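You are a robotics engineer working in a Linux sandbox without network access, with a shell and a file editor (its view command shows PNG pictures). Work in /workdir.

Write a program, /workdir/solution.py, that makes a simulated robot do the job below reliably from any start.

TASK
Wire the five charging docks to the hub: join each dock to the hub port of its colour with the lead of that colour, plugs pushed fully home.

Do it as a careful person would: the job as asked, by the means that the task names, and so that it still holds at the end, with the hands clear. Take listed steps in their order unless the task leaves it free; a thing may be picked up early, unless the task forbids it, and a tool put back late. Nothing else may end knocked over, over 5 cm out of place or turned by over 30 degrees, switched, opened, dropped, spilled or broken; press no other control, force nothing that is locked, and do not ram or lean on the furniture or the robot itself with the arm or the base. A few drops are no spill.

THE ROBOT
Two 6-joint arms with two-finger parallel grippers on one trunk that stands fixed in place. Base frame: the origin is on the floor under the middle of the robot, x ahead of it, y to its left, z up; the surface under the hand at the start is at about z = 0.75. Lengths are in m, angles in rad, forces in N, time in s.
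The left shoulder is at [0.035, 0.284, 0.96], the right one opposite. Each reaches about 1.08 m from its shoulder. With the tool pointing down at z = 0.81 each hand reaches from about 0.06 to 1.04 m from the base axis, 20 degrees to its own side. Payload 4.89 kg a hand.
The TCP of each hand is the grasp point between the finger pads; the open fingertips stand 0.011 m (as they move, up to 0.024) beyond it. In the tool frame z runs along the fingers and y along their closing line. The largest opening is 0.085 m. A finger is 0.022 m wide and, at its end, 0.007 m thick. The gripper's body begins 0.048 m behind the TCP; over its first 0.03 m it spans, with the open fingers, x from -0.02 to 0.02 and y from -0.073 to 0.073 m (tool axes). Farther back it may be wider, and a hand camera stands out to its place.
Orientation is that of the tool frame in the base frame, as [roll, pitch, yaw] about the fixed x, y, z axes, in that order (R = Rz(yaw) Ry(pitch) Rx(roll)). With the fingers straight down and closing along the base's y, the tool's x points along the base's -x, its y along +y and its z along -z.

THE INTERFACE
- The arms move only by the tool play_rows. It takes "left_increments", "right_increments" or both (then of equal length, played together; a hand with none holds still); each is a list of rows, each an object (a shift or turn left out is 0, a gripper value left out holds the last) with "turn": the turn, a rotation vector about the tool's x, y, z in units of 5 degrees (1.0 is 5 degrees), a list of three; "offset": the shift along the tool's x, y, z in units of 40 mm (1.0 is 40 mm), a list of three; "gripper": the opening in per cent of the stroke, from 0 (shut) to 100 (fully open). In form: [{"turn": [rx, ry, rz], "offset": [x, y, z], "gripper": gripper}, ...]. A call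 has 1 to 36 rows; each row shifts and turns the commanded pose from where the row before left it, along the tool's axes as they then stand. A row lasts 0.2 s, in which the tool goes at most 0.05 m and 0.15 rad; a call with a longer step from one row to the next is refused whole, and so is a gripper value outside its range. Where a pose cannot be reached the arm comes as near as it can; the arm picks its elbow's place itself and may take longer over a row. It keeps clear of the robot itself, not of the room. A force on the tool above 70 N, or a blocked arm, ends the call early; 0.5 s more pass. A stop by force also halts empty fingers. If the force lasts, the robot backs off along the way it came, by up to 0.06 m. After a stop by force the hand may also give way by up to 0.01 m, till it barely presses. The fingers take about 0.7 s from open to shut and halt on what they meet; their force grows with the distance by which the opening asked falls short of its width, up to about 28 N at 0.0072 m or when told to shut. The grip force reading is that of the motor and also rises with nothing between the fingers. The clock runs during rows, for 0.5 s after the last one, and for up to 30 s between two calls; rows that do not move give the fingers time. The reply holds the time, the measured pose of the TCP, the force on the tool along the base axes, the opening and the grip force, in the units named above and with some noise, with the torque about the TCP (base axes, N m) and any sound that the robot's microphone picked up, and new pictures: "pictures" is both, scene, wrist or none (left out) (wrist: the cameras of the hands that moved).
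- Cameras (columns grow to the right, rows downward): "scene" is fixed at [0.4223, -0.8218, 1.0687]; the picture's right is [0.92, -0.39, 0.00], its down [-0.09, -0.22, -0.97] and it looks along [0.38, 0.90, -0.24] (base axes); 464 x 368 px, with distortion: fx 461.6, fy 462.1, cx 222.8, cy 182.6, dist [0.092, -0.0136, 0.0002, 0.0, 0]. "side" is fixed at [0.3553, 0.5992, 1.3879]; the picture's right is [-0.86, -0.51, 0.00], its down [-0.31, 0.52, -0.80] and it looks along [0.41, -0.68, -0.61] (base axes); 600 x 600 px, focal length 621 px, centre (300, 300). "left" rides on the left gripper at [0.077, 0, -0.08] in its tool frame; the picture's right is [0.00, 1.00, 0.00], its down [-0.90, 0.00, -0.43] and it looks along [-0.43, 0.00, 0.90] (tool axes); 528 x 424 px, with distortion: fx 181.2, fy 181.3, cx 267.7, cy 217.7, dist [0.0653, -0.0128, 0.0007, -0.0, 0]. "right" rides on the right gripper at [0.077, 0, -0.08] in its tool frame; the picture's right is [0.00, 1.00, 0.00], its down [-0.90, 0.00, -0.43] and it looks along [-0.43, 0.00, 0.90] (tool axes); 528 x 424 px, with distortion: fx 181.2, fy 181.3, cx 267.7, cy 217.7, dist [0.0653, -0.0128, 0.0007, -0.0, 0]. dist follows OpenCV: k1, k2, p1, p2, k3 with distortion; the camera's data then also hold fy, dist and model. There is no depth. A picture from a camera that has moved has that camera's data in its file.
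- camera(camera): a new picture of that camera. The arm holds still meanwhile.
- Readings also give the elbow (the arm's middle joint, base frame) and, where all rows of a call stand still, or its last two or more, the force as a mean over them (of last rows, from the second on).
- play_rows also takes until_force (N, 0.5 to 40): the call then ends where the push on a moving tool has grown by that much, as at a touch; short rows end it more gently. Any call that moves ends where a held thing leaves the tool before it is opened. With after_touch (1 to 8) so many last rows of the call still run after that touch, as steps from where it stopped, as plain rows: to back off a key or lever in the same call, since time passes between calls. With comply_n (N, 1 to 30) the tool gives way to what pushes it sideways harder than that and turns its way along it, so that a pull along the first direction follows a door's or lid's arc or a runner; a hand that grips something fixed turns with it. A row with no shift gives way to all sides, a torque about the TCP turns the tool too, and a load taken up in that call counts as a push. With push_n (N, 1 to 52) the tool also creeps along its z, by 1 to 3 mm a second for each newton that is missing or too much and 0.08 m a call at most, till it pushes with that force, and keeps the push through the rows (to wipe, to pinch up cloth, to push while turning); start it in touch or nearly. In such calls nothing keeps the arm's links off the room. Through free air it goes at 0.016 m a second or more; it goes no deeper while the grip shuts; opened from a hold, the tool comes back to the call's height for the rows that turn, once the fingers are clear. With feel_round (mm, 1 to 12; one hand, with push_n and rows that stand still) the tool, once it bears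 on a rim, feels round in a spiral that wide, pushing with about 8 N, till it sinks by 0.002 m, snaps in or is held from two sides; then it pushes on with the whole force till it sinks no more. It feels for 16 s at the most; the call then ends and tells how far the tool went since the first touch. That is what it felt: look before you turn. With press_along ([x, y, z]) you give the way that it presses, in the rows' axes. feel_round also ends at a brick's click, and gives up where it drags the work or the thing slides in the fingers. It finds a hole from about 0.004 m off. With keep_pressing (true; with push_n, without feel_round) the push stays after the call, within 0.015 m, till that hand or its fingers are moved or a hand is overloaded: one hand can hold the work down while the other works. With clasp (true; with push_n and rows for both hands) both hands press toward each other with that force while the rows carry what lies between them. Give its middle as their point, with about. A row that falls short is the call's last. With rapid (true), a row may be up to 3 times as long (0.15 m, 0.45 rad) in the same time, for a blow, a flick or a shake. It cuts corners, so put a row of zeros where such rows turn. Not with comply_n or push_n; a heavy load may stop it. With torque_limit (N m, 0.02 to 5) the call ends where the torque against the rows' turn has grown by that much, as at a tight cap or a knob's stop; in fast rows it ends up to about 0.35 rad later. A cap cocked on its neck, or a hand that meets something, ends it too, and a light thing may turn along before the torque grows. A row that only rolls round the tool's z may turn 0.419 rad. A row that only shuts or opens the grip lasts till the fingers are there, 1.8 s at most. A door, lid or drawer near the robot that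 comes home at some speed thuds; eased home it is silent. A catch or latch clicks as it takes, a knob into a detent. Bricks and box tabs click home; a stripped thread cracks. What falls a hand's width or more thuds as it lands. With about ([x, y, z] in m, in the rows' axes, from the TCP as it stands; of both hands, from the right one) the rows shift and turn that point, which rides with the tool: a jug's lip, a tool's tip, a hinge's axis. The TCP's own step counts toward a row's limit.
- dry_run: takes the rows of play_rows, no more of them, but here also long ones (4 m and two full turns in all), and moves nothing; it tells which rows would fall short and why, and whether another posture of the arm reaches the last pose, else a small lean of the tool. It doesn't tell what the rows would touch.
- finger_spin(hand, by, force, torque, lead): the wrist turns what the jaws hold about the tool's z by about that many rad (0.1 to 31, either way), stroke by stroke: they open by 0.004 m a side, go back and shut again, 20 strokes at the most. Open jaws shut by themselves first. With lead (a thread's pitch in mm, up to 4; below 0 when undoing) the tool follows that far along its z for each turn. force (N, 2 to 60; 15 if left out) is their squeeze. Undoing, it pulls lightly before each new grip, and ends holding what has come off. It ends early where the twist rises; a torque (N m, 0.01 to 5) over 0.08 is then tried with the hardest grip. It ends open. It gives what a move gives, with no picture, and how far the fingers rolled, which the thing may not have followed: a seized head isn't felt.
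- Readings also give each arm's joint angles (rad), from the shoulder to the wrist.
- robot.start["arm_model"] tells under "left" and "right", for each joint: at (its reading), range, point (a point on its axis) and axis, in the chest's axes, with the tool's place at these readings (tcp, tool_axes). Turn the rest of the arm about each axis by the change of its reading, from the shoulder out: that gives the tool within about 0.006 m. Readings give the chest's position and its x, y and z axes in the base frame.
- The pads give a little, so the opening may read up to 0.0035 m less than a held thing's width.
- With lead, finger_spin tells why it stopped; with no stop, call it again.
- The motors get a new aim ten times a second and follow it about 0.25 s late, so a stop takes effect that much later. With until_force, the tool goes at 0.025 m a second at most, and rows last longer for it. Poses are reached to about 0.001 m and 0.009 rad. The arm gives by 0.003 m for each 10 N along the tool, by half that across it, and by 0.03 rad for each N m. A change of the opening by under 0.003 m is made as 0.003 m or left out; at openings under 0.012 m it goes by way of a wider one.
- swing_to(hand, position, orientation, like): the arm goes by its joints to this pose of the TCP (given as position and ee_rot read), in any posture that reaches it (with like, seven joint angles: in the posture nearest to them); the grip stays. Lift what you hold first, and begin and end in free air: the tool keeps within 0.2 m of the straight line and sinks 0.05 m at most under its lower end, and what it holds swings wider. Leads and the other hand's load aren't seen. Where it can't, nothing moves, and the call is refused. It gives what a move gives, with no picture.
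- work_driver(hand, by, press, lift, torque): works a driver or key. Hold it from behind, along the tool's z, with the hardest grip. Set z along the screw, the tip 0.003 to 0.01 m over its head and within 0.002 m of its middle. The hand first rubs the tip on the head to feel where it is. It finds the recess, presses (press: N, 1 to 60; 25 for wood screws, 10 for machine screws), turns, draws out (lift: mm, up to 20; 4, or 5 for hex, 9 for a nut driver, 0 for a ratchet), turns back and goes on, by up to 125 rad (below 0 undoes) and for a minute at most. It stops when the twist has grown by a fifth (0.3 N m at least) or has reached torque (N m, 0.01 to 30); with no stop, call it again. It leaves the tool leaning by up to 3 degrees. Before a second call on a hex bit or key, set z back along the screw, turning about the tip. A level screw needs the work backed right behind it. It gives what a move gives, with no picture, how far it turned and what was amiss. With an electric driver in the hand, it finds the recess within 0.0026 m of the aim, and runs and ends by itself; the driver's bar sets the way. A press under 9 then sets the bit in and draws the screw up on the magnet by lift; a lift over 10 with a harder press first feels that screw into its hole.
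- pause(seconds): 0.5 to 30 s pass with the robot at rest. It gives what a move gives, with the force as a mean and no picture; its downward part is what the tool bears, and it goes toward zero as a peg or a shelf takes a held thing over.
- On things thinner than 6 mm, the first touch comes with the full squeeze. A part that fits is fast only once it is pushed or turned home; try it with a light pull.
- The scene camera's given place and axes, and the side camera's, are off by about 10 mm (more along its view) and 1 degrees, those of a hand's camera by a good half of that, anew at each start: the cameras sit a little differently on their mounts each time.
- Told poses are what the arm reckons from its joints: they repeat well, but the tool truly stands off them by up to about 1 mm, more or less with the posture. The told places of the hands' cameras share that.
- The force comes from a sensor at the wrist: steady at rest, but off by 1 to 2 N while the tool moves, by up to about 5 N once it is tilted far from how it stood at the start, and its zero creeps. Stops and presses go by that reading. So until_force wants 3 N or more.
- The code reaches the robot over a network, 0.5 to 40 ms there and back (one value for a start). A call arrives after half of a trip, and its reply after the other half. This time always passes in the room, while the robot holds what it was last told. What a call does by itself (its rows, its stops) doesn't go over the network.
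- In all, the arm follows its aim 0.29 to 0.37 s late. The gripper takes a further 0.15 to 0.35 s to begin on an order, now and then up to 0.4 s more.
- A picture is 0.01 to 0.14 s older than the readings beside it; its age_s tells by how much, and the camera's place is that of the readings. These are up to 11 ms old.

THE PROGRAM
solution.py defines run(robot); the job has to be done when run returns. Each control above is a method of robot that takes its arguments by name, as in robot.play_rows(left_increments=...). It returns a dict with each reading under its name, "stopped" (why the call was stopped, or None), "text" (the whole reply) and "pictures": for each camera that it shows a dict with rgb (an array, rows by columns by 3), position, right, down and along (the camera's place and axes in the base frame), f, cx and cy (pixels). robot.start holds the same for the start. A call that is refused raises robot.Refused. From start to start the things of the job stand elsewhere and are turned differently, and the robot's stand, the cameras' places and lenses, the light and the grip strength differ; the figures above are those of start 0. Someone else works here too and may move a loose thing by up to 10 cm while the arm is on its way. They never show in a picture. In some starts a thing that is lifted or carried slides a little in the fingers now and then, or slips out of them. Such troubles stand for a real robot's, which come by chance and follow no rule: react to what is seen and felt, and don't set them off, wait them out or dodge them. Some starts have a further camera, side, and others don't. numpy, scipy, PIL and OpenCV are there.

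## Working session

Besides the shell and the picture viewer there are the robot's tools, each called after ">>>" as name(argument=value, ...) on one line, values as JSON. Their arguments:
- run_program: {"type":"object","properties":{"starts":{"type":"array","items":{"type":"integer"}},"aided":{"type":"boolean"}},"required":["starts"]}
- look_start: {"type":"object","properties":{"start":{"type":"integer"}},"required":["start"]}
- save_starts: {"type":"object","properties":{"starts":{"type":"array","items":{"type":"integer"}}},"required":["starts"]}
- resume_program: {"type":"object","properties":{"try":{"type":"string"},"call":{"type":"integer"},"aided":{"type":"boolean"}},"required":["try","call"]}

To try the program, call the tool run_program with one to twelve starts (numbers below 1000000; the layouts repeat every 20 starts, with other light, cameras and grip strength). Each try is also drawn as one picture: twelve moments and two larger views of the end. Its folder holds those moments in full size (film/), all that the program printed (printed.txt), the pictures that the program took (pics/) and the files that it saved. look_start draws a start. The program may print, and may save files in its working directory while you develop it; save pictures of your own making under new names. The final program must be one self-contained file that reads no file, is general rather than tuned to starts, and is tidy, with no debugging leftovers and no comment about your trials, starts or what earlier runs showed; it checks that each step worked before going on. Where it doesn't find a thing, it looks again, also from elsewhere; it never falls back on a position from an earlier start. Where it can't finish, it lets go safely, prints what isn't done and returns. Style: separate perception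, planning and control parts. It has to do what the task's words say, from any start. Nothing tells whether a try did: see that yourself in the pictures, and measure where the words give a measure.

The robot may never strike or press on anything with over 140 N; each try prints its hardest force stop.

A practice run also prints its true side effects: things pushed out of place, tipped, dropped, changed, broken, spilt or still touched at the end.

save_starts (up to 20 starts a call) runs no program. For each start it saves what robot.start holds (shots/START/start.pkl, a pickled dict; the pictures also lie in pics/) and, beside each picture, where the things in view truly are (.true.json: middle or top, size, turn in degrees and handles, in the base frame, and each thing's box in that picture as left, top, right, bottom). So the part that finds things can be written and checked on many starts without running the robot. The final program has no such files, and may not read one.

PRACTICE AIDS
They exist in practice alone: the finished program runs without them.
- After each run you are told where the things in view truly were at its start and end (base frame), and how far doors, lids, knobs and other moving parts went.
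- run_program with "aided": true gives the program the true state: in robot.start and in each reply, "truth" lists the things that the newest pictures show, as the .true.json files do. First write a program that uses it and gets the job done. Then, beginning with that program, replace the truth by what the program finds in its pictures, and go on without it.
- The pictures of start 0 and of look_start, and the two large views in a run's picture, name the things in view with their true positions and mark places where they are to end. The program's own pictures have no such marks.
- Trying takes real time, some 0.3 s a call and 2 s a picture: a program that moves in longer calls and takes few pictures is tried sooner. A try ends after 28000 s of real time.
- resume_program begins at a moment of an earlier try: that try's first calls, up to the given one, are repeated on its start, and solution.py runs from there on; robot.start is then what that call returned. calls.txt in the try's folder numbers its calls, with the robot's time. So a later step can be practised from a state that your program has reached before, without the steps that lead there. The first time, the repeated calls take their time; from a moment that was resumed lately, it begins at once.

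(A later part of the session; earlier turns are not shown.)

```bash
cd /workdir && cat src/c_planning.py
```

```text
# ======================================================================================
# Planning
# ======================================================================================

TILTS = np.radians([0, 5, 10, 15])     # leaning the fingers forward adds reach
GRIP_BACK = 0.015                      # the pads' middle lies this far behind the body's front
TABLE_GAP = 0.0007                     # between the fingertips and the table
CARRY_HEIGHT = 0.064                   # of a carried plug above the table
STAGE_BACK = 0.075                     # from the ports, where a held plug is looked at
PINCH_OPENING = 0.014                  # of the fingers as they come down around a cord
PLUG_ROOM = 0.034                      # wanted between the middle of a grip and other leads
STIFFNESS = 2.2                        # of a lead's bends, against its friction on the table
NODES, STEP = 25, 0.015                # of the model of a lead that is drawn
FAR_AWAY = np.full((1, 3), 9.0)
MAX_YAW = 2.5                          # of the hand


def tool_at(pose, tilt):
    """The tool's pose for gripping a plug, the fingertips flush with its underside."""
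    axes = turn(pitch=-tilt) @ FINGERS_DOWN
    fingertips = [-GRIP_BACK, 0, TABLE_GAP - BODY_HEIGHT / 2 + FINGER_HALF_WIDTH * np.sin(tilt)]
    return pose @ Pose(fingertips - axes[:, 2] * FINGER_REACH, axes)


def tool_on_cord(pose):
    """The tool's pose for pinching a cord that runs along a pose's x."""
    return pose @ Pose([0, 0, FINGER_REACH + TABLE_GAP - CORD_RADIUS], FINGERS_DOWN)


def as_gripped(pose, table):
    """A plug's pose once the pads have squared it: flat on the table unless it clearly is not."""
    pitch = pose.pitch if abs(pose.pitch) > 0.07 else 0.0
    grip = pose.apply([-GRIP_BACK, 0, 0])
    if not pitch and abs(grip[2] - table - BODY_HEIGHT / 2) < 0.0025:
        grip[2] = table + BODY_HEIGHT / 2
    return Pose(grip, turn(pose.yaw, pitch)).slid(x=GRIP_BACK)


def tool_in_row(row, x, y, z, yaw=0.0, tilt=0.0, roll=0.0):
    return row @ Pose([x, y, z], turn(roll=roll) @ turn(yaw, -tilt) @ FINGERS_DOWN)


def calibration_poses(row, first, last):
    """Close looks at the ports between two places along the row, with the hand turned every way."""
    looks = ((0.0, 0.060, 0.085, 0.0, 0.35, 0.0), (0.1, 0.060, 0.090, 0.6, 0.10, 0.0),
             (0.15, 0.045, 0.075, 0.0, 0.0, 0.0), (0.2, 0.050, 0.080, 0.0, 0.55, 0.0),
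             (0.3, 0.060, 0.090, -0.6, 0.10, 0.0), (0.4, 0.060, 0.100, 0.0, -0.25, 0.0),
             (0.5, 0.060, 0.095, 0.0, 0.20, 0.4), (0.6, 0.060, 0.095, 0.0, 0.20, -0.4),
             (0.7, 0.045, 0.075, 0.0, 0.0, 0.0), (0.8, 0.060, 0.090, 0.6, 0.30, 0.0),
             (0.9, 0.060, 0.090, -0.6, 0.30, 0.0), (1.0, 0.045, 0.075, 0.0, 0.0, 0.0),
             (1.0, 0.050, 0.080, 0.0, 0.55, 0.0))
    return [tool_in_row(row, -back, first + share * (last - first), height, *angles)
            for share, back, height, *angles in looks]


def survey_poses(row, variant):
    """Pairs of places from which both hands together see the table in front of the ports."""
    dx, dy = ((0.0, 0.0), (-0.04, 0.06), (0.01, -0.06))[variant % 3]
    looks = ((0.07, -0.41, -0.10, 0.09), (0.21, -0.28, -0.14, 0.21), (0.35, -0.13, -0.065, 0.0),
             (0.31, -0.15, -0.23, 0.0), (0.20, -0.28, -0.33, 0.0), (0.05, -0.42, -0.25, 0.0))
    return [{"left": tool_in_row(row, x + dx, left + dy, 0.16, tilt=tilt),
             "right": tool_in_row(row, x + dx, right + dy, 0.16, tilt=tilt)}
            for left, right, x, tilt in looks]


class Reach:
    """What one arm can reach without stretching its elbow straight or meeting the other arm."""

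    ACROSS = 0.24       # how far a hand may go to the other side

    def __init__(self, start, hand):
        model = start["arm_model"][hand]
        points, axes = np.array(model["point"]), np.array(model["axis"])
        self.side = SIDE[hand]
        self.shoulder = np.array([*points[0, :2], points[1, 2]]) + start["chest position"]
        self.length = (np.linalg.norm(np.cross(points[3] - points[1], axes[1]))
                       + np.linalg.norm(np.cross(points[4] - points[3], axes[3])))
        self.sideways = abs((points[5] - points[0]) @ axes[1])
        self.wrist = abs((points[6] - points[5]) @ axes[5])
        self.tool = abs((model["tcp"] - points[5]) @ axes[6])

    def covers(self, tool, margin=0.018):
        wrist = tool.p - tool.R[:, 2] * self.tool - self.shoulder
        heading = np.arctan2(wrist[1], wrist[0]) + self.side * np.arcsin(
            min(1.0, self.sideways / np.hypot(*wrist[:2])))
        outward, across = turn(heading).T[:2]
        link = np.cross(tool.R[:, 2], across)
        wrist = wrist - link / np.linalg.norm(link) * self.wrist
        return np.hypot(wrist @ outward, wrist[2]) < self.length - margin and self.side * tool.p[1] > -self.ACROSS

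    def nearest(self, tool):
        """The pose itself, or one drawn toward the arm's foot until it is in reach."""
        inward = (self.shoulder - tool.p) * [1, 1, 0]
        while not self.covers(tool):
            tool = tool.shifted(0.005 * inward / np.linalg.norm(inward))
        return tool


def outline(lead):
    """Points that, grown by a cord's radius, cover a lead with its plugs."""
    body = grid(np.arange(-0.024, 0.007, 0.005), [-0.0055, 0, 0.0055], [0])
    return np.vstack([lead.points] + [plug.pose.apply(body) for plug in lead.plugs.values() if plug is not None])


def finger_room(grip, opening, obstacles):
    """How far fingers that come down around a level pose stay from some points of leads."""
    local = grip.local(obstacles)
    beyond = np.abs(local[:, :2]) - [FINGER_HALF_WIDTH, opening / 2 + FINGER_THICKNESS]
    return np.min(beyond.max(axis=1) - CORD_RADIUS - 0.15 * np.maximum(local[:, 2], 0), initial=1.0)


def trailed(nodes, drag, pinched, steps, count):
    """How a springy line that rubs on the table follows when one of its links is led on.

    pinched and steps hold one case each, drag a row of the nodes' friction for each case.
    Yields the shapes after each of count steps.
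    """
    nodes, steps = nodes @ [1, 1j], (steps @ [1, 1j])[:, None]
    links = np.diff(nodes)
    numbers, unit = np.arange(len(links)), np.eye(len(links))
    between = 1.0 * (numbers < np.arange(len(nodes))[:, None]) - (numbers < pinched[:, None, None])
    bends = np.diff(unit, axis=0)
    springs = STIFFNESS * (bends.T @ bends + 2 * unit * unit[pinched, None])
    angles, moves = np.zeros((len(pinched), len(links))), steps
    for done in range(1, count + 1):
        levers = between * (1j * links * np.exp(1j * angles))[:, None]
        for _ in range(3):
            rubbing = (levers.conj() * (drag / (np.abs(moves) + 0.001))[..., None]).transpose(0, 2, 1)
            change = np.linalg.solve(springs + (rubbing @ levers).real,
                                     -springs @ angles[..., None] - (rubbing.sum(axis=2) * steps).real[..., None])
            moves = steps + (levers @ change)[..., 0]
        angles = angles + change[..., 0]
        shapes = nodes[pinched, None] + done * steps + (between @ (links * np.exp(1j * angles))[..., None])[..., 0]
        yield np.stack([shapes.real, shapes.imag], -1)


@dataclass
class Carry:
    """Take a plug by its body, and plug it in or lay it down again."""
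    plug: Plug
    hand: str
    tilt: float
    opening: float
    to_port: bool
    cost: float
    spot: Pose = None       # where to lay it down, also if plugging in fails


@dataclass
class Draw:
    """Pinch a cord and draw its lead along the table."""
    colour: str
    hand: str
    pinch: Pose
    shift: np.ndarray
    lift: float


class Planner:
    """Chooses the next job from the state of the bench.

    A lead is finished before the next is begun, and only while it can be lifted without being
    wound round another one; else it is first drawn out from beneath.
    """

    def __init__(self, bench, reach, seated, last_lifted):
        self.bench, self.row, self.ports, self.leads = bench, bench.row, bench.ports, bench.leads
        self.reach, self.seated, self.last_lifted = reach, seated, last_lifted

    def _plan_view(self, points):
        return self.row.local(points)[..., :2]

    def _foreign(self, lead):
        return np.vstack([FAR_AWAY] + [outline(other) for other in self.leads.values() if other is not lead])

    def _loose_kinds(self, lead):
        return [kind for kind in KINDS if (lead.colour, kind) not in self.seated]

    def _uppers(self, lead):
        """The leads that lie on this one.  Finished ones do, unless it has been lifted since."""
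        uppers = {}
        for crossing in self.bench.crossings:
            if crossing.lower == lead.colour:
                uppers[crossing.upper] = self.leads[crossing.upper]
            elif crossing.upper == lead.colour != self.last_lifted and self.leads[crossing.lower].anchored:
                uppers[crossing.lower] = self.leads[crossing.lower]
        return list(uppers.values())

    def _trapped(self, lead, shapes):
        """For shapes of a lead, round how many wired leads it would be wound on the way to its ports."""
        ways = np.concatenate([
            np.linspace(shapes[:, -KINDS.index(kind)], self._plan_view(self.ports[lead.colour, kind].p), 24)
            for kind in self._loose_kinds(lead)]).swapaxes(0, 1)
        count = np.zeros(len(shapes))
        for upper in self._uppers(lead):
            if upper.anchored:
                tree = cKDTree(self._plan_view(upper.points))
                count += np.all([tree.query(line, distance_upper_bound=0.012)[0].min(axis=1) < 1
                                 for line in (shapes, ways)], axis=0)
        return count

    def _clears_housings(self, tool, opening):
        fingers = ((0.011, 0.008, FINGER_REACH), (0.011, 0.012, -0.008), (0.0195, 0.012, -0.016),
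                   (0.0135, 0.030, -0.020), (0.020, 0.040, -0.040), (0.040, 0.040, -0.065))
        points = self.row.local(tool.apply([[sx * x, sy * (opening / 2 + y), z]
                                            for x, y, z in fingers for sx in (-1, 1) for sy in (-1, 1)]))
        return bool(np.all((points[:, 0] < -0.002) | (points[:, 2] > HOUSING_HEIGHT)))

    # ---- carrying a plug -------------------------------------------------------------

    def _inserters(self, key):
        """The hands and tilts that can push a plug into this port."""
        port = self.ports[key]
        poses = port.slid(x=0.005), port.slid(x=-0.012, z=CARRY_HEIGHT - SLOT_HEIGHT)
        return [(hand, tilt) for tilt in TILTS for hand in HANDS
                if all(self.reach[hand].covers(tool_at(pose, tilt)) for pose in poses)]

    def _carries(self, lead, plug):
        """The ways to take a plug with the fingers clear of everything else."""
        pose = as_gripped(plug.pose, self.row.p[2])
        if plug.misfit > GOOD_FIT or abs(pose.yaw) > MAX_YAW or abs(pose.pitch) > 0.45:
            return
        grip = Pose(pose.apply([-GRIP_BACK, 0, 0]), turn(pose.yaw))
        obstacles = np.vstack([self._foreign(lead), lead.from_end(plug.kind)[20:]])
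        opening = plug.span + np.clip(0.005 + 2 * finger_room(grip, plug.span + 0.007, obstacles), 0.005, 0.009)
        room = finger_room(grip, opening, obstacles)
        if room < 0 and not plug.in_port:
            return
        inserters = self._inserters(plug.key)
        for hand in HANDS:
            for tilt in TILTS:
                tool = tool_at(pose, tilt)
                if (self.reach[hand].covers(tool) and self.reach[hand].covers(tool.raised(CARRY_HEIGHT))
                        and (plug.in_port or self._clears_housings(tool, opening))):
                    to_port = (hand, tilt) in inserters and not plug.on_side and abs(pose.pitch) < 0.25
                    yield Carry(plug, hand, tilt, opening, to_port,
                                (not to_port) + 2 * tilt + 0.2 * (room < 0.003) - 0.1 * SIDE[hand] * pose.p[1])

    def _apart(self, plug, points):
        """How far points lie beside the lead's other end, toward the side on which this plug belongs."""
        other = KINDS[1 - KINDS.index(plug.kind)]
        there = self.leads[plug.colour].from_end(other)[0]
        own, far = (self.row.local(self.ports[plug.colour, kind].p)[1] for kind in (plug.kind, other))
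        return np.sign(own - far) * (self.row.local(points)[..., 1] - self.row.local(there)[1])

    def _free_spot(self, job):
        """A clear place where the job's hand can lay its plug and one that reaches its port can take it."""
        plug, lead, port = job.plug, self.leads[job.plug.colour], self.ports[job.plug.key]
        cells = self.row.apply(grid(np.arange(-0.22, -0.04, 0.01), np.arange(-0.5, 0.5, 0.01), [BODY_HEIGHT / 2]))
        other_end, tree = lead.from_end(plug.kind)[-1], cKDTree(self._foreign(lead)[:, :2])
        lean = np.clip(1.5 * (cells[:, 1] - other_end[1]), -0.5, 0.5)
        headings = np.column_stack([np.cos(lean), np.sin(lean)])
        room = [tree.query(cells[:, :2] - back * headings)[0] for back in (GRIP_BACK, 0.05, 0.08)]
        costs = (np.linalg.norm(cells - port.p, axis=1) * (1.5 if job.to_port else 1.0)
                 + np.linalg.norm(cells - plug.pose.p, axis=1)
                 + 40 * np.maximum(PLUG_ROOM - room[0], 0) + 8 * np.maximum(0.015 - np.minimum(*room[1:]), 0)
                 + 10 * np.maximum(0.07 - self._apart(plug, cells), 0)
                 + 100 * np.maximum(np.linalg.norm(cells - other_end, axis=1) - 0.72 * LEAD_LENGTH, 0) * bool(lead.anchored))
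        for upper in self._uppers(lead):
            ways = np.linspace(plug.pose.p, cells, 30)[..., :2]
            costs += cKDTree(upper.points[:, :2]).query(ways)[0].min(axis=0) < 0.01
        inserters = self._inserters(plug.key)
        for cell in np.argsort(costs):
            spot = Pose(cells[cell], turn(lean[cell]))
            above = spot.raised(CARRY_HEIGHT)
            if self.reach[job.hand].covers(tool_at(above, job.tilt)) and any(
                    self.reach[hand].covers(tool_at(above, tilt), margin=0.04) for hand, tilt in inserters):
                return spot
        return as_gripped(plug.pose, self.row.p[2])

    def _carry(self, lead):
        """The best plug of a lead to carry next: never one that would have to pass the other end."""
        jobs = []
        for kind in self._loose_kinds(lead):
            plug = lead.plugs[kind]
            if plug is not None:
                apart = self._apart(plug, self.ports[plug.key].p)
                if apart > 0.03 or lead.anchored:
                    jobs += [(job.cost + 10 * max(0.08 - apart, 0) + apart, job) for job in self._carries(lead, plug)]
        job = min(jobs, key=lambda pair: pair[0], default=(0, None))[1]
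        if job is not None:
            job.spot = self._free_spot(job)
        return job

    # ---- drawing a lead --------------------------------------------------------------

    def _pinches(self, lead):
        """Places on a cord, by the number of their link in the model, where the fingers have room."""
        foreign, pinches = self._foreign(lead), {}
        first, last = (7 if kind in lead.anchored else 3 for kind in KINDS)
        for link in range(first, NODES - 1 - last):
            index = round((link + 0.5) / (NODES - 1) * (len(lead.points) - 1))
            along = lead.points[index + 2] - lead.points[index - 2]
            pinch = Pose(lead.points[index], turn(np.arctan(along[1] / (along[0] + 1e-9))))
            own = np.delete(lead.points, np.s_[max(index - 10, 0):index + 11], axis=0)
            if (finger_room(pinch, PINCH_OPENING, np.vstack([foreign, own])) > 0.002
                    and self._clears_housings(tool_on_cord(pinch), PINCH_OPENING)):
                pinches[link] = pinch
        return pinches

    def _shape_costs(self, lead, shapes):
        """How badly a lead would lie in these shapes."""
        room = cKDTree(self._plan_view(self._foreign(lead))).query(shapes, distance_upper_bound=0.05)[0]
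        costs = (self._trapped(lead, shapes) + 0.5 * np.mean(room < 0.012, axis=1)
                 + 10 * np.maximum(np.abs(shapes[..., 1]).max(axis=1) - 0.54, 0)
                 + 10 * np.maximum(shapes[..., 0].max(axis=1) + 0.03, 0) * (not lead.anchored)
                 + 10 * np.maximum(np.mean(shapes[..., 0] < -TABLE_DEPTH, axis=1) - 0.64, 0))
        for kind in self._loose_kinds(lead):
            line, gaps = (values[:, ::1 - 2 * KINDS.index(kind)] for values in (shapes, room))
            own = np.linalg.norm(line[:, 7:] - line[:, 1:2], axis=-1).min(axis=1)
            yaw = np.abs(np.arctan2(*(line[:, 0] - line[:, 2]).T[::-1]))
            costs += (15 * np.maximum(PLUG_ROOM - np.minimum(gaps[:, 1], own - 0.01), 0)
                      + 15 * np.maximum(0.022 - gaps[:, 0], 0) + 5 * np.maximum(0.012 - gaps[:, 2:4].min(axis=1), 0)
                      + 30 * np.maximum(0.055 - TABLE_DEPTH - line[:, 1, 0], 0)
                      + 15 * np.maximum(line[:, 1, 0] + 0.05, 0)
                      + 0.05 * yaw + np.maximum(yaw - MAX_YAW + 0.5, 0))
        return costs

    def _draw(self, lead, least):
        """The draw of at least so many steps that leaves a lead best placed for little effort, or None."""
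        pinches, uppers = self._pinches(lead), self._uppers(lead)
        if not pinches:
            return None
        lift = 0.010 if uppers else 0.035
        nodes = self._plan_view(lead.points[np.rint(np.linspace(0, len(lead.points) - 1, NODES)).astype(int)])
        pinched, angles = grid(list(pinches), np.radians(np.arange(0, 360, 15))).T
        pinched, steps = pinched.astype(int), STEP * np.column_stack([np.cos(angles), np.sin(angles)])
        from_pinch = np.abs(np.arange(NODES) - pinched[:, None] - 0.5) * LEAD_LENGTH / NODES
        drag = np.minimum(from_pinch / (1.2 * np.sqrt(lift)), 1) ** 4
        for kind, end in zip(KINDS, ([0, 1], [-1, -2])):
            drag[:, end] = 100 if kind in lead.anchored else 3 * drag[:, end]
        over = cKDTree(self._plan_view(np.vstack([FAR_AWAY] + [upper.points for upper in uppers])))
        others = cKDTree(self._plan_view(self._foreign(lead)))
        start = self._plan_view([pinches[link].p for link in pinched])
        costs, barred = [], np.zeros(len(pinched), bool)
        for count, shapes in enumerate(trailed(nodes, drag, pinched, steps, 17), 1):
            pinch = start + count * steps
            barred |= (over.query(pinch)[0] < 0.018) | (pinch[:, 0] > -0.05)
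            for end in (-KINDS.index(kind) for kind in lead.anchored):
                barred |= np.linalg.norm(pinch - nodes[end], axis=1) > np.maximum(
                    0.85 * from_pinch[:, end], np.linalg.norm(start - nodes[end], axis=1))
            costs.append(self._shape_costs(lead, shapes) + STEP * count + 0.2 * (others.query(pinch)[0] < 0.022)
                         + np.where(barred | (count < least), np.inf, 0))
        costs = np.array(costs)
        for done, case in zip(*np.unravel_index(np.argsort(costs, axis=None)[:200], costs.shape)):
            pinch, shift = pinches[pinched[case]], self.row.R[:, :2] @ steps[case] * (done + 1)
            tools = [tool_on_cord(pose).raised(0.05) for pose in (pinch, pinch.shifted(shift))]
            for hand in sorted(HANDS, key=lambda hand: -SIDE[hand] * (pinch.p + shift / 2)[1]):
                if costs[done, case] < np.inf and all(map(self.reach[hand].covers, tools)):
                    return Draw(lead.colour, hand, pinch, shift, lift)
        return None

    # ---- the order of the leads ------------------------------------------------------

    def _burial(self, lead, colour):
        """What it costs to draw a lead out of the arch that the lead of this colour will make."""
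        a, b = (self.row.local(self.ports[colour, kind].p)[1] for kind in KINDS)
        x, y = self._plan_view(lead.points).T
        bow = np.sqrt(max(2 * ((LEAD_LENGTH - 2 * SLEEVE_END) / np.pi) ** 2 - ((a - b) / 2) ** 2, 0))
        inside = 1 - ((y - (a + b) / 2) / (abs(a - b) / 2 + 0.02)) ** 2
        depth = (SLEEVE_END + 0.02 + bow * np.sqrt(np.maximum(inside, 0))) * (inside > 0)
        buried = x + depth > 0
        return 0.2 + (x + depth).max() + 5 * max(depth[buried].max() - 0.18, 0) if buried.any() else 0.0

    def _order(self):
        """The unfinished leads in the order that needs the least drawing."""
        open_leads = [colour for colour, lead in self.leads.items() if self._loose_kinds(lead)]
        done = [colour for colour in COLOURS if all((colour, kind) in self.seated for kind in KINDS)]
        burial = {(a, b): self._burial(self.leads[a], b) for a in open_leads for b in COLOURS}
        crossings = Counter((crossing.lower, crossing.upper) for crossing in self.bench.crossings)

        def cost(order):
            return sum(max((burial[colour, other] for other in (*done, *order[:rank])), default=0.0)
                       + 0.8 * sum(crossings[colour, other] for other in order[rank:])
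                       + rank * (10 * bool(self.leads[colour].anchored) + 0.3 * (colour == self.last_lifted))
                       - rank * (not self.leads[colour].whole)
                       for rank, colour in enumerate(order))

        return [self.leads[colour] for colour in min(permutations(open_leads), key=cost)]

    def choose(self, failures, draws):
        """The next job, or None; failures and draws count those since a lead's last plug went home."""
        for lead in self._order():
            failed, drawn = failures[lead.colour], draws[lead.colour]
            if failed + drawn >= 10:
                continue
            carry = self._carry(lead)
            trapped = self._trapped(lead, self._plan_view(lead.points)[None])[0] and drawn < 4
            if carry is not None and (carry.plug.in_port or not (trapped or failed >= 3 * (drawn + 1))):
                return carry
            job = self._draw(lead, 2 + drawn) or carry
            if job is not None:
                return job
        return None
```

```bash
cd /workdir && cat src/d_control.py
```

```text
# ======================================================================================
# Control
# ======================================================================================

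class Setback(Exception):
    """A step did not work; the bench has to be looked at again."""


class Caught(Setback):
    """A lead holds back the plug that is being carried."""


class Arms:
    """Moves the hands to poses and keeps track of what they were last told."""

    MAX_ROWS, MAX_TURN = 36, 0.14

    def __init__(self, robot):
        self.robot, self.reply = robot, robot.start
        self.aim = {hand: self.pose(hand) for hand in HANDS}
        self.mount = {hand: np.zeros(6) for hand in HANDS}

    def pose(self, hand):
        return Pose(self.reply[hand + "_position"], turn(*self.reply[hand + "_ee_rot"][::-1]))

    def force(self, hand):
        return np.array(self.reply[hand + "_ft_force"])

    def opening(self, hand):
        return self.reply[hand + "_gripper_width"]

    def heard(self, *sounds):
        return any(sound in str(self.reply.get("heard", "")) for sound in sounds)

    def view(self, hand):
        pictures = self.reply.get("pictures") or {}
        if hand not in pictures:
            pictures = self.robot.camera(camera=hand)["pictures"]
        return View(pictures[hand], self.mount[hand], self.opening(hand) > 0.07)

    def _play(self, rows, look, **options):
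        """Plays rows for one or both hands; False if the robot stopped on the way or refused."""
        try:
            self.reply = self.robot.play_rows(**{hand + "_increments": rows[hand] for hand in rows},
                                              pictures="wrist" if look else "none", **options)
            if not self.reply["stopped"]:
                return True
        except self.robot.Refused:
            self.reply = self.robot.pause(seconds=0.5)
        self.aim.update({hand: self.pose(hand) for hand in rows})
        return False

    def _rows(self, hand, target, count, opening):
        """Rows along the straight way to a target, each taking up what rounding left of the last."""
        rows = []
        for left in range(count, 0, -1):
            rest = self.aim[hand].inverse() @ target
            offset = np.round(rest.p / left / 0.04, 3)
            spin = np.round(np.degrees(Rotation.from_matrix(rest.R).as_rotvec()) / left / 5, 3)
            self.aim[hand] = self.aim[hand] @ Pose(
                offset * 0.04, Rotation.from_rotvec(np.radians(spin * 5)).as_matrix())
            rows.append({"offset": offset.tolist(), "turn": spin.tolist()})
        if opening is not None:
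            rows[0]["gripper"] = float(100 * opening / STROKE)
        return rows

    def move(self, targets, step=0.04, opening=None, guard=None, look=False):
        """Moves one or both hands in a straight line; False if the robot stopped on the way."""
        count = 1
        for hand, target in targets.items():
            rest = self.aim[hand].inverse() @ target
            count = max(count, int(np.ceil(np.linalg.norm(rest.p) / step)),
                        int(np.ceil(Rotation.from_matrix(rest.R).magnitude() / self.MAX_TURN)))
        rows = {hand: self._rows(hand, target, count, opening) + [{}] * look for hand, target in targets.items()}
        for first in range(0, count + look, self.MAX_ROWS):
            last = first + self.MAX_ROWS
            options = {"until_force": guard} if guard is not None and first < count else {}
            if not self._play({hand: rows[hand][first:last] for hand in rows}, look and last >= count + look, **options):
                return False
        return True

    def place(self, hand, target, tolerance=0.002, **options):
        """A move through free air that is corrected until the readings show the hand there."""
        for _ in range(3):
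            if not self.move({hand: target}, **options):
                return False
            error = np.linalg.norm(self.pose(hand).p - target.p)
            if error < tolerance:
                break
            self.aim[hand] = Pose(self.pose(hand).p, self.aim[hand].R)
        return error < 0.002

    def grip(self, hand, opening, look=False):
        self._play({hand: [{"gripper": float(100 * opening / STROKE)}, {}]}, look)

    def relax(self, hand):
        """Takes the load off a hand that presses on something."""
        self.move({hand: self.pose(hand)}, step=0.004)


@dataclass
class Hold:
    """A plug in the fingers: its pose in the tool's frame and its edges in the hand's picture."""
    pose: Pose
    edges: np.ndarray


class Wiring:
    """The whole job, step by step."""

    MAX_JOBS = 70
    SEARCH = ((0, 0), (0, 1), (0, -1), (1, 0), (-1, 0))     # aims at a port, in steps across and upward
    HOME = 0.001                                            # a plug that stands out less looks home

    def __init__(self, robot):
        self.arms = Arms(robot)
        self.reach = {hand: Reach(robot.start, hand) for hand in HANDS}
        self.row = None
        self.ports, self.table = {}, {}     # by hand, as that hand's own camera measured them
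        self.seated, self.last_lifted = set(), None
        self.failures, self.draws = Counter(), Counter()

    # ---- looking ---------------------------------------------------------------------

    def park(self, hand):
        place = Pose([0.55, 0.48 * SIDE[hand], ROUGH_TABLE_HEIGHT + 0.18], FINGERS_DOWN)
        if np.linalg.norm(self.arms.aim[hand].p - place.p) > 0.01:
            self.arms.move({hand: place})

    def free_the_way(self, hand):
        self.park(HANDS[1 - HANDS.index(hand)])

    def look_from(self, poses):
        self.arms.move({hand: self.reach[hand].nearest(pose) for hand, pose in poses.items()},
                       opening=STROKE, look=True)
        return [self.arms.view(hand) for hand in poses]

    def find_rough_row(self):
        """Looks ahead from several places until the row of ports shows."""
        views = []
        for ahead in (0.72, 0.80, 0.62):
            for shift in (-0.1, 0.1):
                views += self.look_from({hand: Pose([ahead, 0.24 * SIDE[hand] + shift, ROUGH_TABLE_HEIGHT + 0.15],
                                                    turn(pitch=-0.5) @ FINGERS_DOWN) for hand in HANDS})
            found = find_row(views)
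            if found is not None:
                return found
        raise Setback("the row of ports was not found")

    def find_ports(self):
        """Calibrates both hand cameras on the ports and notes where all ten are."""
        row, points = self.find_rough_row()
        sightings, measured = {hand: [] for hand in HANDS}, {}
        for extra in (0.0, 0.07, 0.14):
            for hand in HANDS:
                self.free_the_way(hand)
                middle = row.local([row.p[0], 0, 0])[1]
                end = SIDE[hand] * (np.max(SIDE[hand] * row.local(points)[:, 1]) + extra)
                for pose in calibration_poses(row.slid(x=-extra / 7), middle, end):
                    sightings[hand] += find_slots(self.look_from({hand: pose})[0])
                result = calibrate(sightings[hand], row)
                if result is not None and len(result[1]) >= 3:
                    self.arms.mount[hand], measured[hand] = result
            if len(measured) == 2 and len({**measured["left"], **measured["right"]}) == len(KEYS):
                break
        else:
            raise Setback("not all ports were found")
        row = row_frame(list({**measured["left"], **measured["right"]}.values()))
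        self.row = row.slid(y=row.local([0, 0, 0])[1])
        for hand, other in (HANDS, HANDS[::-1]):
            self.ports[hand] = {key: Pose(point, self.row.R)
                                for key, point in {**measured[other], **measured[hand]}.items()}
            self.table[hand] = row_frame(list(measured[hand].values())).p[2]

    def survey(self, first):
        """Looks over the table, from further places while an unfinished lead is not seen whole."""
        views, wanted = [], {colour for colour, _ in set(KEYS) - self.seated}
        for variant in range(first, first + 3):
            views += [view for poses in survey_poses(self.row, variant) for view in self.look_from(poses)]
            bench = Bench(views, self.row, self.ports["right"], self.seated)
            if all(colour in bench.leads and bench.leads[colour].whole for colour in wanted):
                break
        return bench

    def seat_gap(self, key):
        """Looks at a port from close by: how far its plug stands out, or None if it has none."""
        hand = "left" if self.ports["left"][key].p[1] > 0 else "right"
        port = self.ports[hand][key]
        self.free_the_way(hand)
        for sideways in (0.0, 0.015, -0.015):
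            views = self.look_from({hand: tool_in_row(port, -0.035, sideways, 0.062, tilt=0.3)})
            gap = fit_seated_plug(views, key, port)
            if gap is not None:
                return gap
        return None

    def inspect(self, key):
        """Notes whether a plug is home, and returns how far it stands out."""
        gap = self.seat_gap(key)
        (self.seated.add if gap is not None and gap < self.HOME else self.seated.discard)(key)
        return gap

    def reconcile(self, bench):
        """Takes a close look wherever the survey disagrees with what is noted as home."""
        for lead in bench.leads.values():
            for kind, plug in lead.plugs.items():
                if plug is not None and plug.misfit < np.inf and plug.in_port != (plug.key in self.seated):
                    gap = self.inspect(plug.key)
                    if plug.in_port and gap is None:
                        lead.plugs[kind] = None
                    elif plug.in_port:
                        plug.pose = plug.pose.slid(x=-max(gap, 0.0))

    # ---- the fingers at the table ----------------------------------------------------

    def come_down(self, hand, tool, look=False):
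        """Lowers open fingers to a pose; returns by how much a touch has kept them above it."""
        arms = self.arms
        arms.place(hand, tool.raised(0.05), tolerance=0.001)
        if arms.move({hand: tool.raised(0.012)}, step=0.005, guard=6) and arms.move(
                {hand: tool}, step=0.0015, guard=4, look=look):
            return 0.0
        short = arms.pose(hand).p[2] - tool.p[2]
        if short > 0.004:
            raise Setback("something is in the fingers' way")
        return short + 0.0004

    def let_go(self, hand):
        """Opens the fingers a little and lifts them clear, giving way to whatever hangs on them."""
        arms = self.arms
        if arms.reply[hand + "_grip_force"] > 5:
            arms.grip(hand, max(arms.opening(hand) + 0.007, PINCH_OPENING))
        for _ in range(6):
            tool, idle = arms.aim[hand], arms.force(hand)
            if arms.move({hand: tool.shifted(-0.025 * tool.R[:, 2])}, step=0.005, guard=6) and arms.move(
                    {hand: arms.aim[hand].raised(self.table[hand] + 0.11 - arms.aim[hand].p[2])}, step=0.01, guard=6):
                return
            pull = (arms.force(hand) - idle) * [1, 1, 0]
            arms.move({hand: tool}, step=0.005, guard=6)
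            arms.move({hand: tool.shifted(0.02 * pull / (np.linalg.norm(pull) + 1e-6))}, step=0.004, guard=4)

    # ---- drawing a lead --------------------------------------------------------------

    def draw(self, job):
        arms, hand = self.arms, job.hand
        height = job.pinch.p[2] - self.table[hand] - CORD_RADIUS
        pinch = job.pinch.raised(-min(height + 0.002, 0.006) if height > -0.004 else -0.006)
        arms.place(hand, tool_on_cord(pinch).raised(0.05), opening=PINCH_OPENING, look=True)
        beside = find_cord(arms.view(hand), job.colour, job.pinch)
        if beside is None:
            raise Setback("the cord is not where it was seen")
        tool = tool_on_cord(pinch.slid(y=beside))
        tool = tool.raised(self.come_down(hand, tool))
        arms.move({hand: tool}, step=0.002)
        arms.grip(hand, 0.0)
        if not 0.0012 < arms.opening(hand) < 0.0065:
            raise Setback("the fingers did not close on the cord alone")
        end = tool.shifted(job.shift)
        end = end.raised(max(self.table[hand] + FINGER_REACH + 0.002 - end.p[2], 0.0))
        top = self.table[hand] + FINGER_REACH + job.lift
        drawn = all(arms.move({hand: pose.raised(max(top - pose.p[2], 0.0))}, step=0.005, guard=5) for pose in (tool, end))
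        arms.move({hand: arms.aim[hand].raised(end.p[2] - arms.aim[hand].p[2])}, step=0.004, guard=4)
        if not drawn:
            raise Caught("the lead is caught")
        self.let_go(hand)

    # ---- carrying a plug -------------------------------------------------------------

    def locate(self, hand, plug, guess, usable):
        """A plug's pose from the newest picture of this hand, at the height and pitch of a guess."""
        pose, _, misfit = fit_plug([self.arms.view(hand)], plug.colour, guess @ Pose([0, 0, 0], turn(roll=plug.pose.roll)),
                                   BODY_WIDTH[plug.kind], (0.01, *(0.01, 1e-5)[::1 - 2 * plug.on_side], 0.05,
                                                           *(1e-4, 0.3)[::1 - 2 * plug.on_side], 1e-5), usable)
        if misfit > GOOD_FIT + 0.04 or np.linalg.norm(pose.p - guess.p) > 0.008:
            raise Setback("the plug is not where it was seen")
        return Pose([*pose.p[:2], guess.p[2]], turn(pose.yaw, guess.pitch))

    def pick(self, job):
        """Grips a plug by its body."""
        arms, hand, plug = self.arms, job.hand, job.plug
        pose = as_gripped(plug.pose, self.table[hand])
        arms.place(hand, tool_at(pose, job.tilt).raised(CARRY_HEIGHT), opening=job.opening, look=True)
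        if not plug.in_port:
            pose = self.locate(hand, plug, pose, View.unhidden)
        short = self.come_down(hand, tool_at(pose, job.tilt), look=True)
        for _ in range(0 if plug.in_port else 2):
            pose = self.locate(hand, plug, pose, View.in_frame)
            tool = tool_at(pose, job.tilt).raised(short)
            off = arms.pose(hand).inverse() @ tool
            if np.linalg.norm(off.p[:2]) < 0.0015 and abs(off.yaw) < 0.12:
                break
            arms.move({hand: tool}, step=0.003, guard=6, look=True)
        along, _, up = tool_at(pose, job.tilt).p @ pose.R - arms.pose(hand).p @ pose.R
        arms.grip(hand, 0.0, look=True)
        if abs(arms.opening(hand) - plug.span) > 0.0013:
            raise Setback("the fingers did not close on the plug alone")
        held = tool_at(Pose([0, 0, 0]), job.tilt).inverse().slid(x=along, z=up)
        return Hold(held, body_ends(arms.view(hand), plug.colour, arms.pose(hand) @ held, plug.span))

    def has_slid(self, job, hold):
        """Whether the newest picture shows the plug elsewhere in the fingers than when it was gripped."""
        view, pose = self.arms.view(job.hand), self.arms.pose(job.hand) @ hold.pose
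        front, rear = np.abs(body_ends(view, job.plug.colour, pose, job.plug.span) - hold.edges)
        return rear > 2.0 or min(front, rear) > 1.2

    def take_to(self, job, target, look=False):
        """Moves a held plug through the air."""
        arrived = self.arms.move({job.hand: target}, step=0.012, guard=6, look=look)
        if self.arms.opening(job.hand) < job.plug.span - 0.003:
            raise Setback("the plug slipped out")
        if not arrived:
            raise Caught("the lead is caught")

    def rise(self, job):
        tool = self.arms.aim[job.hand]
        self.take_to(job, tool.raised(self.table[job.hand] + CARRY_HEIGHT + 0.02 - tool.p[2]))

    def lay_down(self, job, spot):
        """Lays a held plug down; one that was gripped on its side is tipped so that it falls flat."""
        arms, hand = self.arms, job.hand
        spot = as_gripped(spot, self.table[hand])
        if job.plug.on_side:
            spot = spot.raised(0.011) @ Pose([0, 0, 0], turn(roll=0.7 * (-1) ** self.failures[job.plug.colour]))
        target = tool_at(spot, job.tilt)
        self.take_to(job, target.raised(CARRY_HEIGHT - BODY_HEIGHT / 2))
        if arms.move({hand: target.raised(0.012)}, step=0.005, guard=6):
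            arms.move({hand: target.raised(0.0005)}, step=0.002, guard=4)
        self.let_go(hand)

    def push(self, job, hold, limit):
        """Pushes a held plug toward its port; True if it has gone home."""
        arms, hand, tip = self.arms, job.hand, TIP_LENGTH[job.plug.kind]
        port, idle, start = self.ports[hand][job.plug.key], arms.force(hand), arms.aim[hand]
        ahead = port.R[:, 0]

        def gap():
            return -port.local(arms.pose(hand).apply(hold.pose.p))[0]

        travel, snapped = max(gap() - tip, 0.0), False
        for _ in range(30):
            before = gap()
            travel += 0.0015
            moved = arms.move({hand: start.shifted(ahead * travel)}, step=0.002)
            force = (idle - arms.force(hand)) @ ahead
            snapped = snapped or arms.heard("snap", "click")
            if snapped and before - gap() < 0.0004 and force > 16:
                break
            if not moved or gap() < -0.004 or force > (limit if gap() > tip - 0.0025 else 48):
                break
        return snapped or (gap() < self.HOME and not self.has_slid(job, hold))

    def plug_in(self, job, hold):
        """Brings a held plug to its port and pushes it home, trying again beside a miss."""
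        arms, hand = self.arms, job.hand
        port, tip = self.ports[hand][job.plug.key], TIP_LENGTH[job.plug.kind]
        self.take_to(job, port.slid(x=-STAGE_BACK, z=CARRY_HEIGHT - SLOT_HEIGHT) @ hold.pose.inverse(), look=True)
        for attempt, offset in enumerate(self.SEARCH):
            if self.has_slid(job, hold):
                raise Setback("the plug has slid in the fingers")
            ready = port.slid(-tip - 0.005, *(0.0017 * np.array(offset))) @ hold.pose.inverse()
            if attempt == 0:
                self.take_to(job, ready.raised(CARRY_HEIGHT - SLOT_HEIGHT))
            if not arms.place(hand, ready, tolerance=0.0006, step=0.005, guard=6):
                raise Setback("the way to the port is not free")
            if self.push(job, hold, min(22 + 8 * self.failures[job.plug.colour], 48)):
                arms.relax(hand)
                self.let_go(hand)
                return
            arms.move({hand: ready}, step=0.004, look=True)
        raise Setback("the plug does not go into its port")

    def carry(self, job):
        """Takes a plug to its port or its spot; if that fails, lays it down where it can be taken again."""
        arms, hand, plug = self.arms, job.hand, job.plug
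        hold = self.pick(job)
        self.last_lifted = plug.colour
        try:
            if plug.in_port:
                arms.move({hand: arms.aim[hand].shifted(-0.03 * plug.pose.R[:, 0])}, step=0.003)
            self.rise(job)
            if job.to_port:
                self.plug_in(job, hold)
            else:
                self.lay_down(job, job.spot)
        except Setback as setback:
            if arms.opening(hand) > plug.span - 0.003:
                self.rise(job)
                self.lay_down(job, plug.pose if isinstance(setback, Caught) and not plug.in_port else job.spot)
            raise
        if job.to_port:
            self.inspect(plug.key)
            if plug.key not in self.seated:
                raise Setback("the plug is not home")
            del self.failures[plug.colour], self.draws[plug.colour]

    # ---- the whole job ---------------------------------------------------------------

    def do(self, job):
        colour = job.colour if isinstance(job, Draw) else job.plug.colour
        self.free_the_way(job.hand)
        try:
            if isinstance(job, Draw):
                self.draws[colour] += 1
                self.draw(job)
            else:
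                self.carry(job)
        except Setback as setback:
            print(f"{colour} lead: {setback}")
            self.failures[colour] += 1
            self.arms.relax(job.hand)
            self.let_go(job.hand)

    def work(self):
        self.find_ports()
        idle = 0
        for _ in range(self.MAX_JOBS):
            if len(self.seated) == len(KEYS):
                for key in sorted(KEYS, key=lambda key: self.ports["left"][key].p[1]):
                    self.inspect(key)
                if len(self.seated) == len(KEYS):
                    return
            bench = self.survey(idle + sum(self.failures.values()))
            self.reconcile(bench)
            job = Planner(bench, self.reach, self.seated, self.last_lifted).choose(self.failures, self.draws)
            idle = idle + 1 if job is None else 0
            if idle > 2:
                return
            if job is not None:
                self.do(job)


def run(robot):
    wiring = Wiring(robot)
    try:
        wiring.work()
    except Setback as setback:
        print(setback)
    for hand in HANDS:
        wiring.park(hand)
    missing = [f"{kind} {colour}" for colour, kind in KEYS if (colour, kind) not in wiring.seated]
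    print("Not done, plugs not home: " + ", ".join(missing) if missing else "Done: all ten plugs are home.")
```

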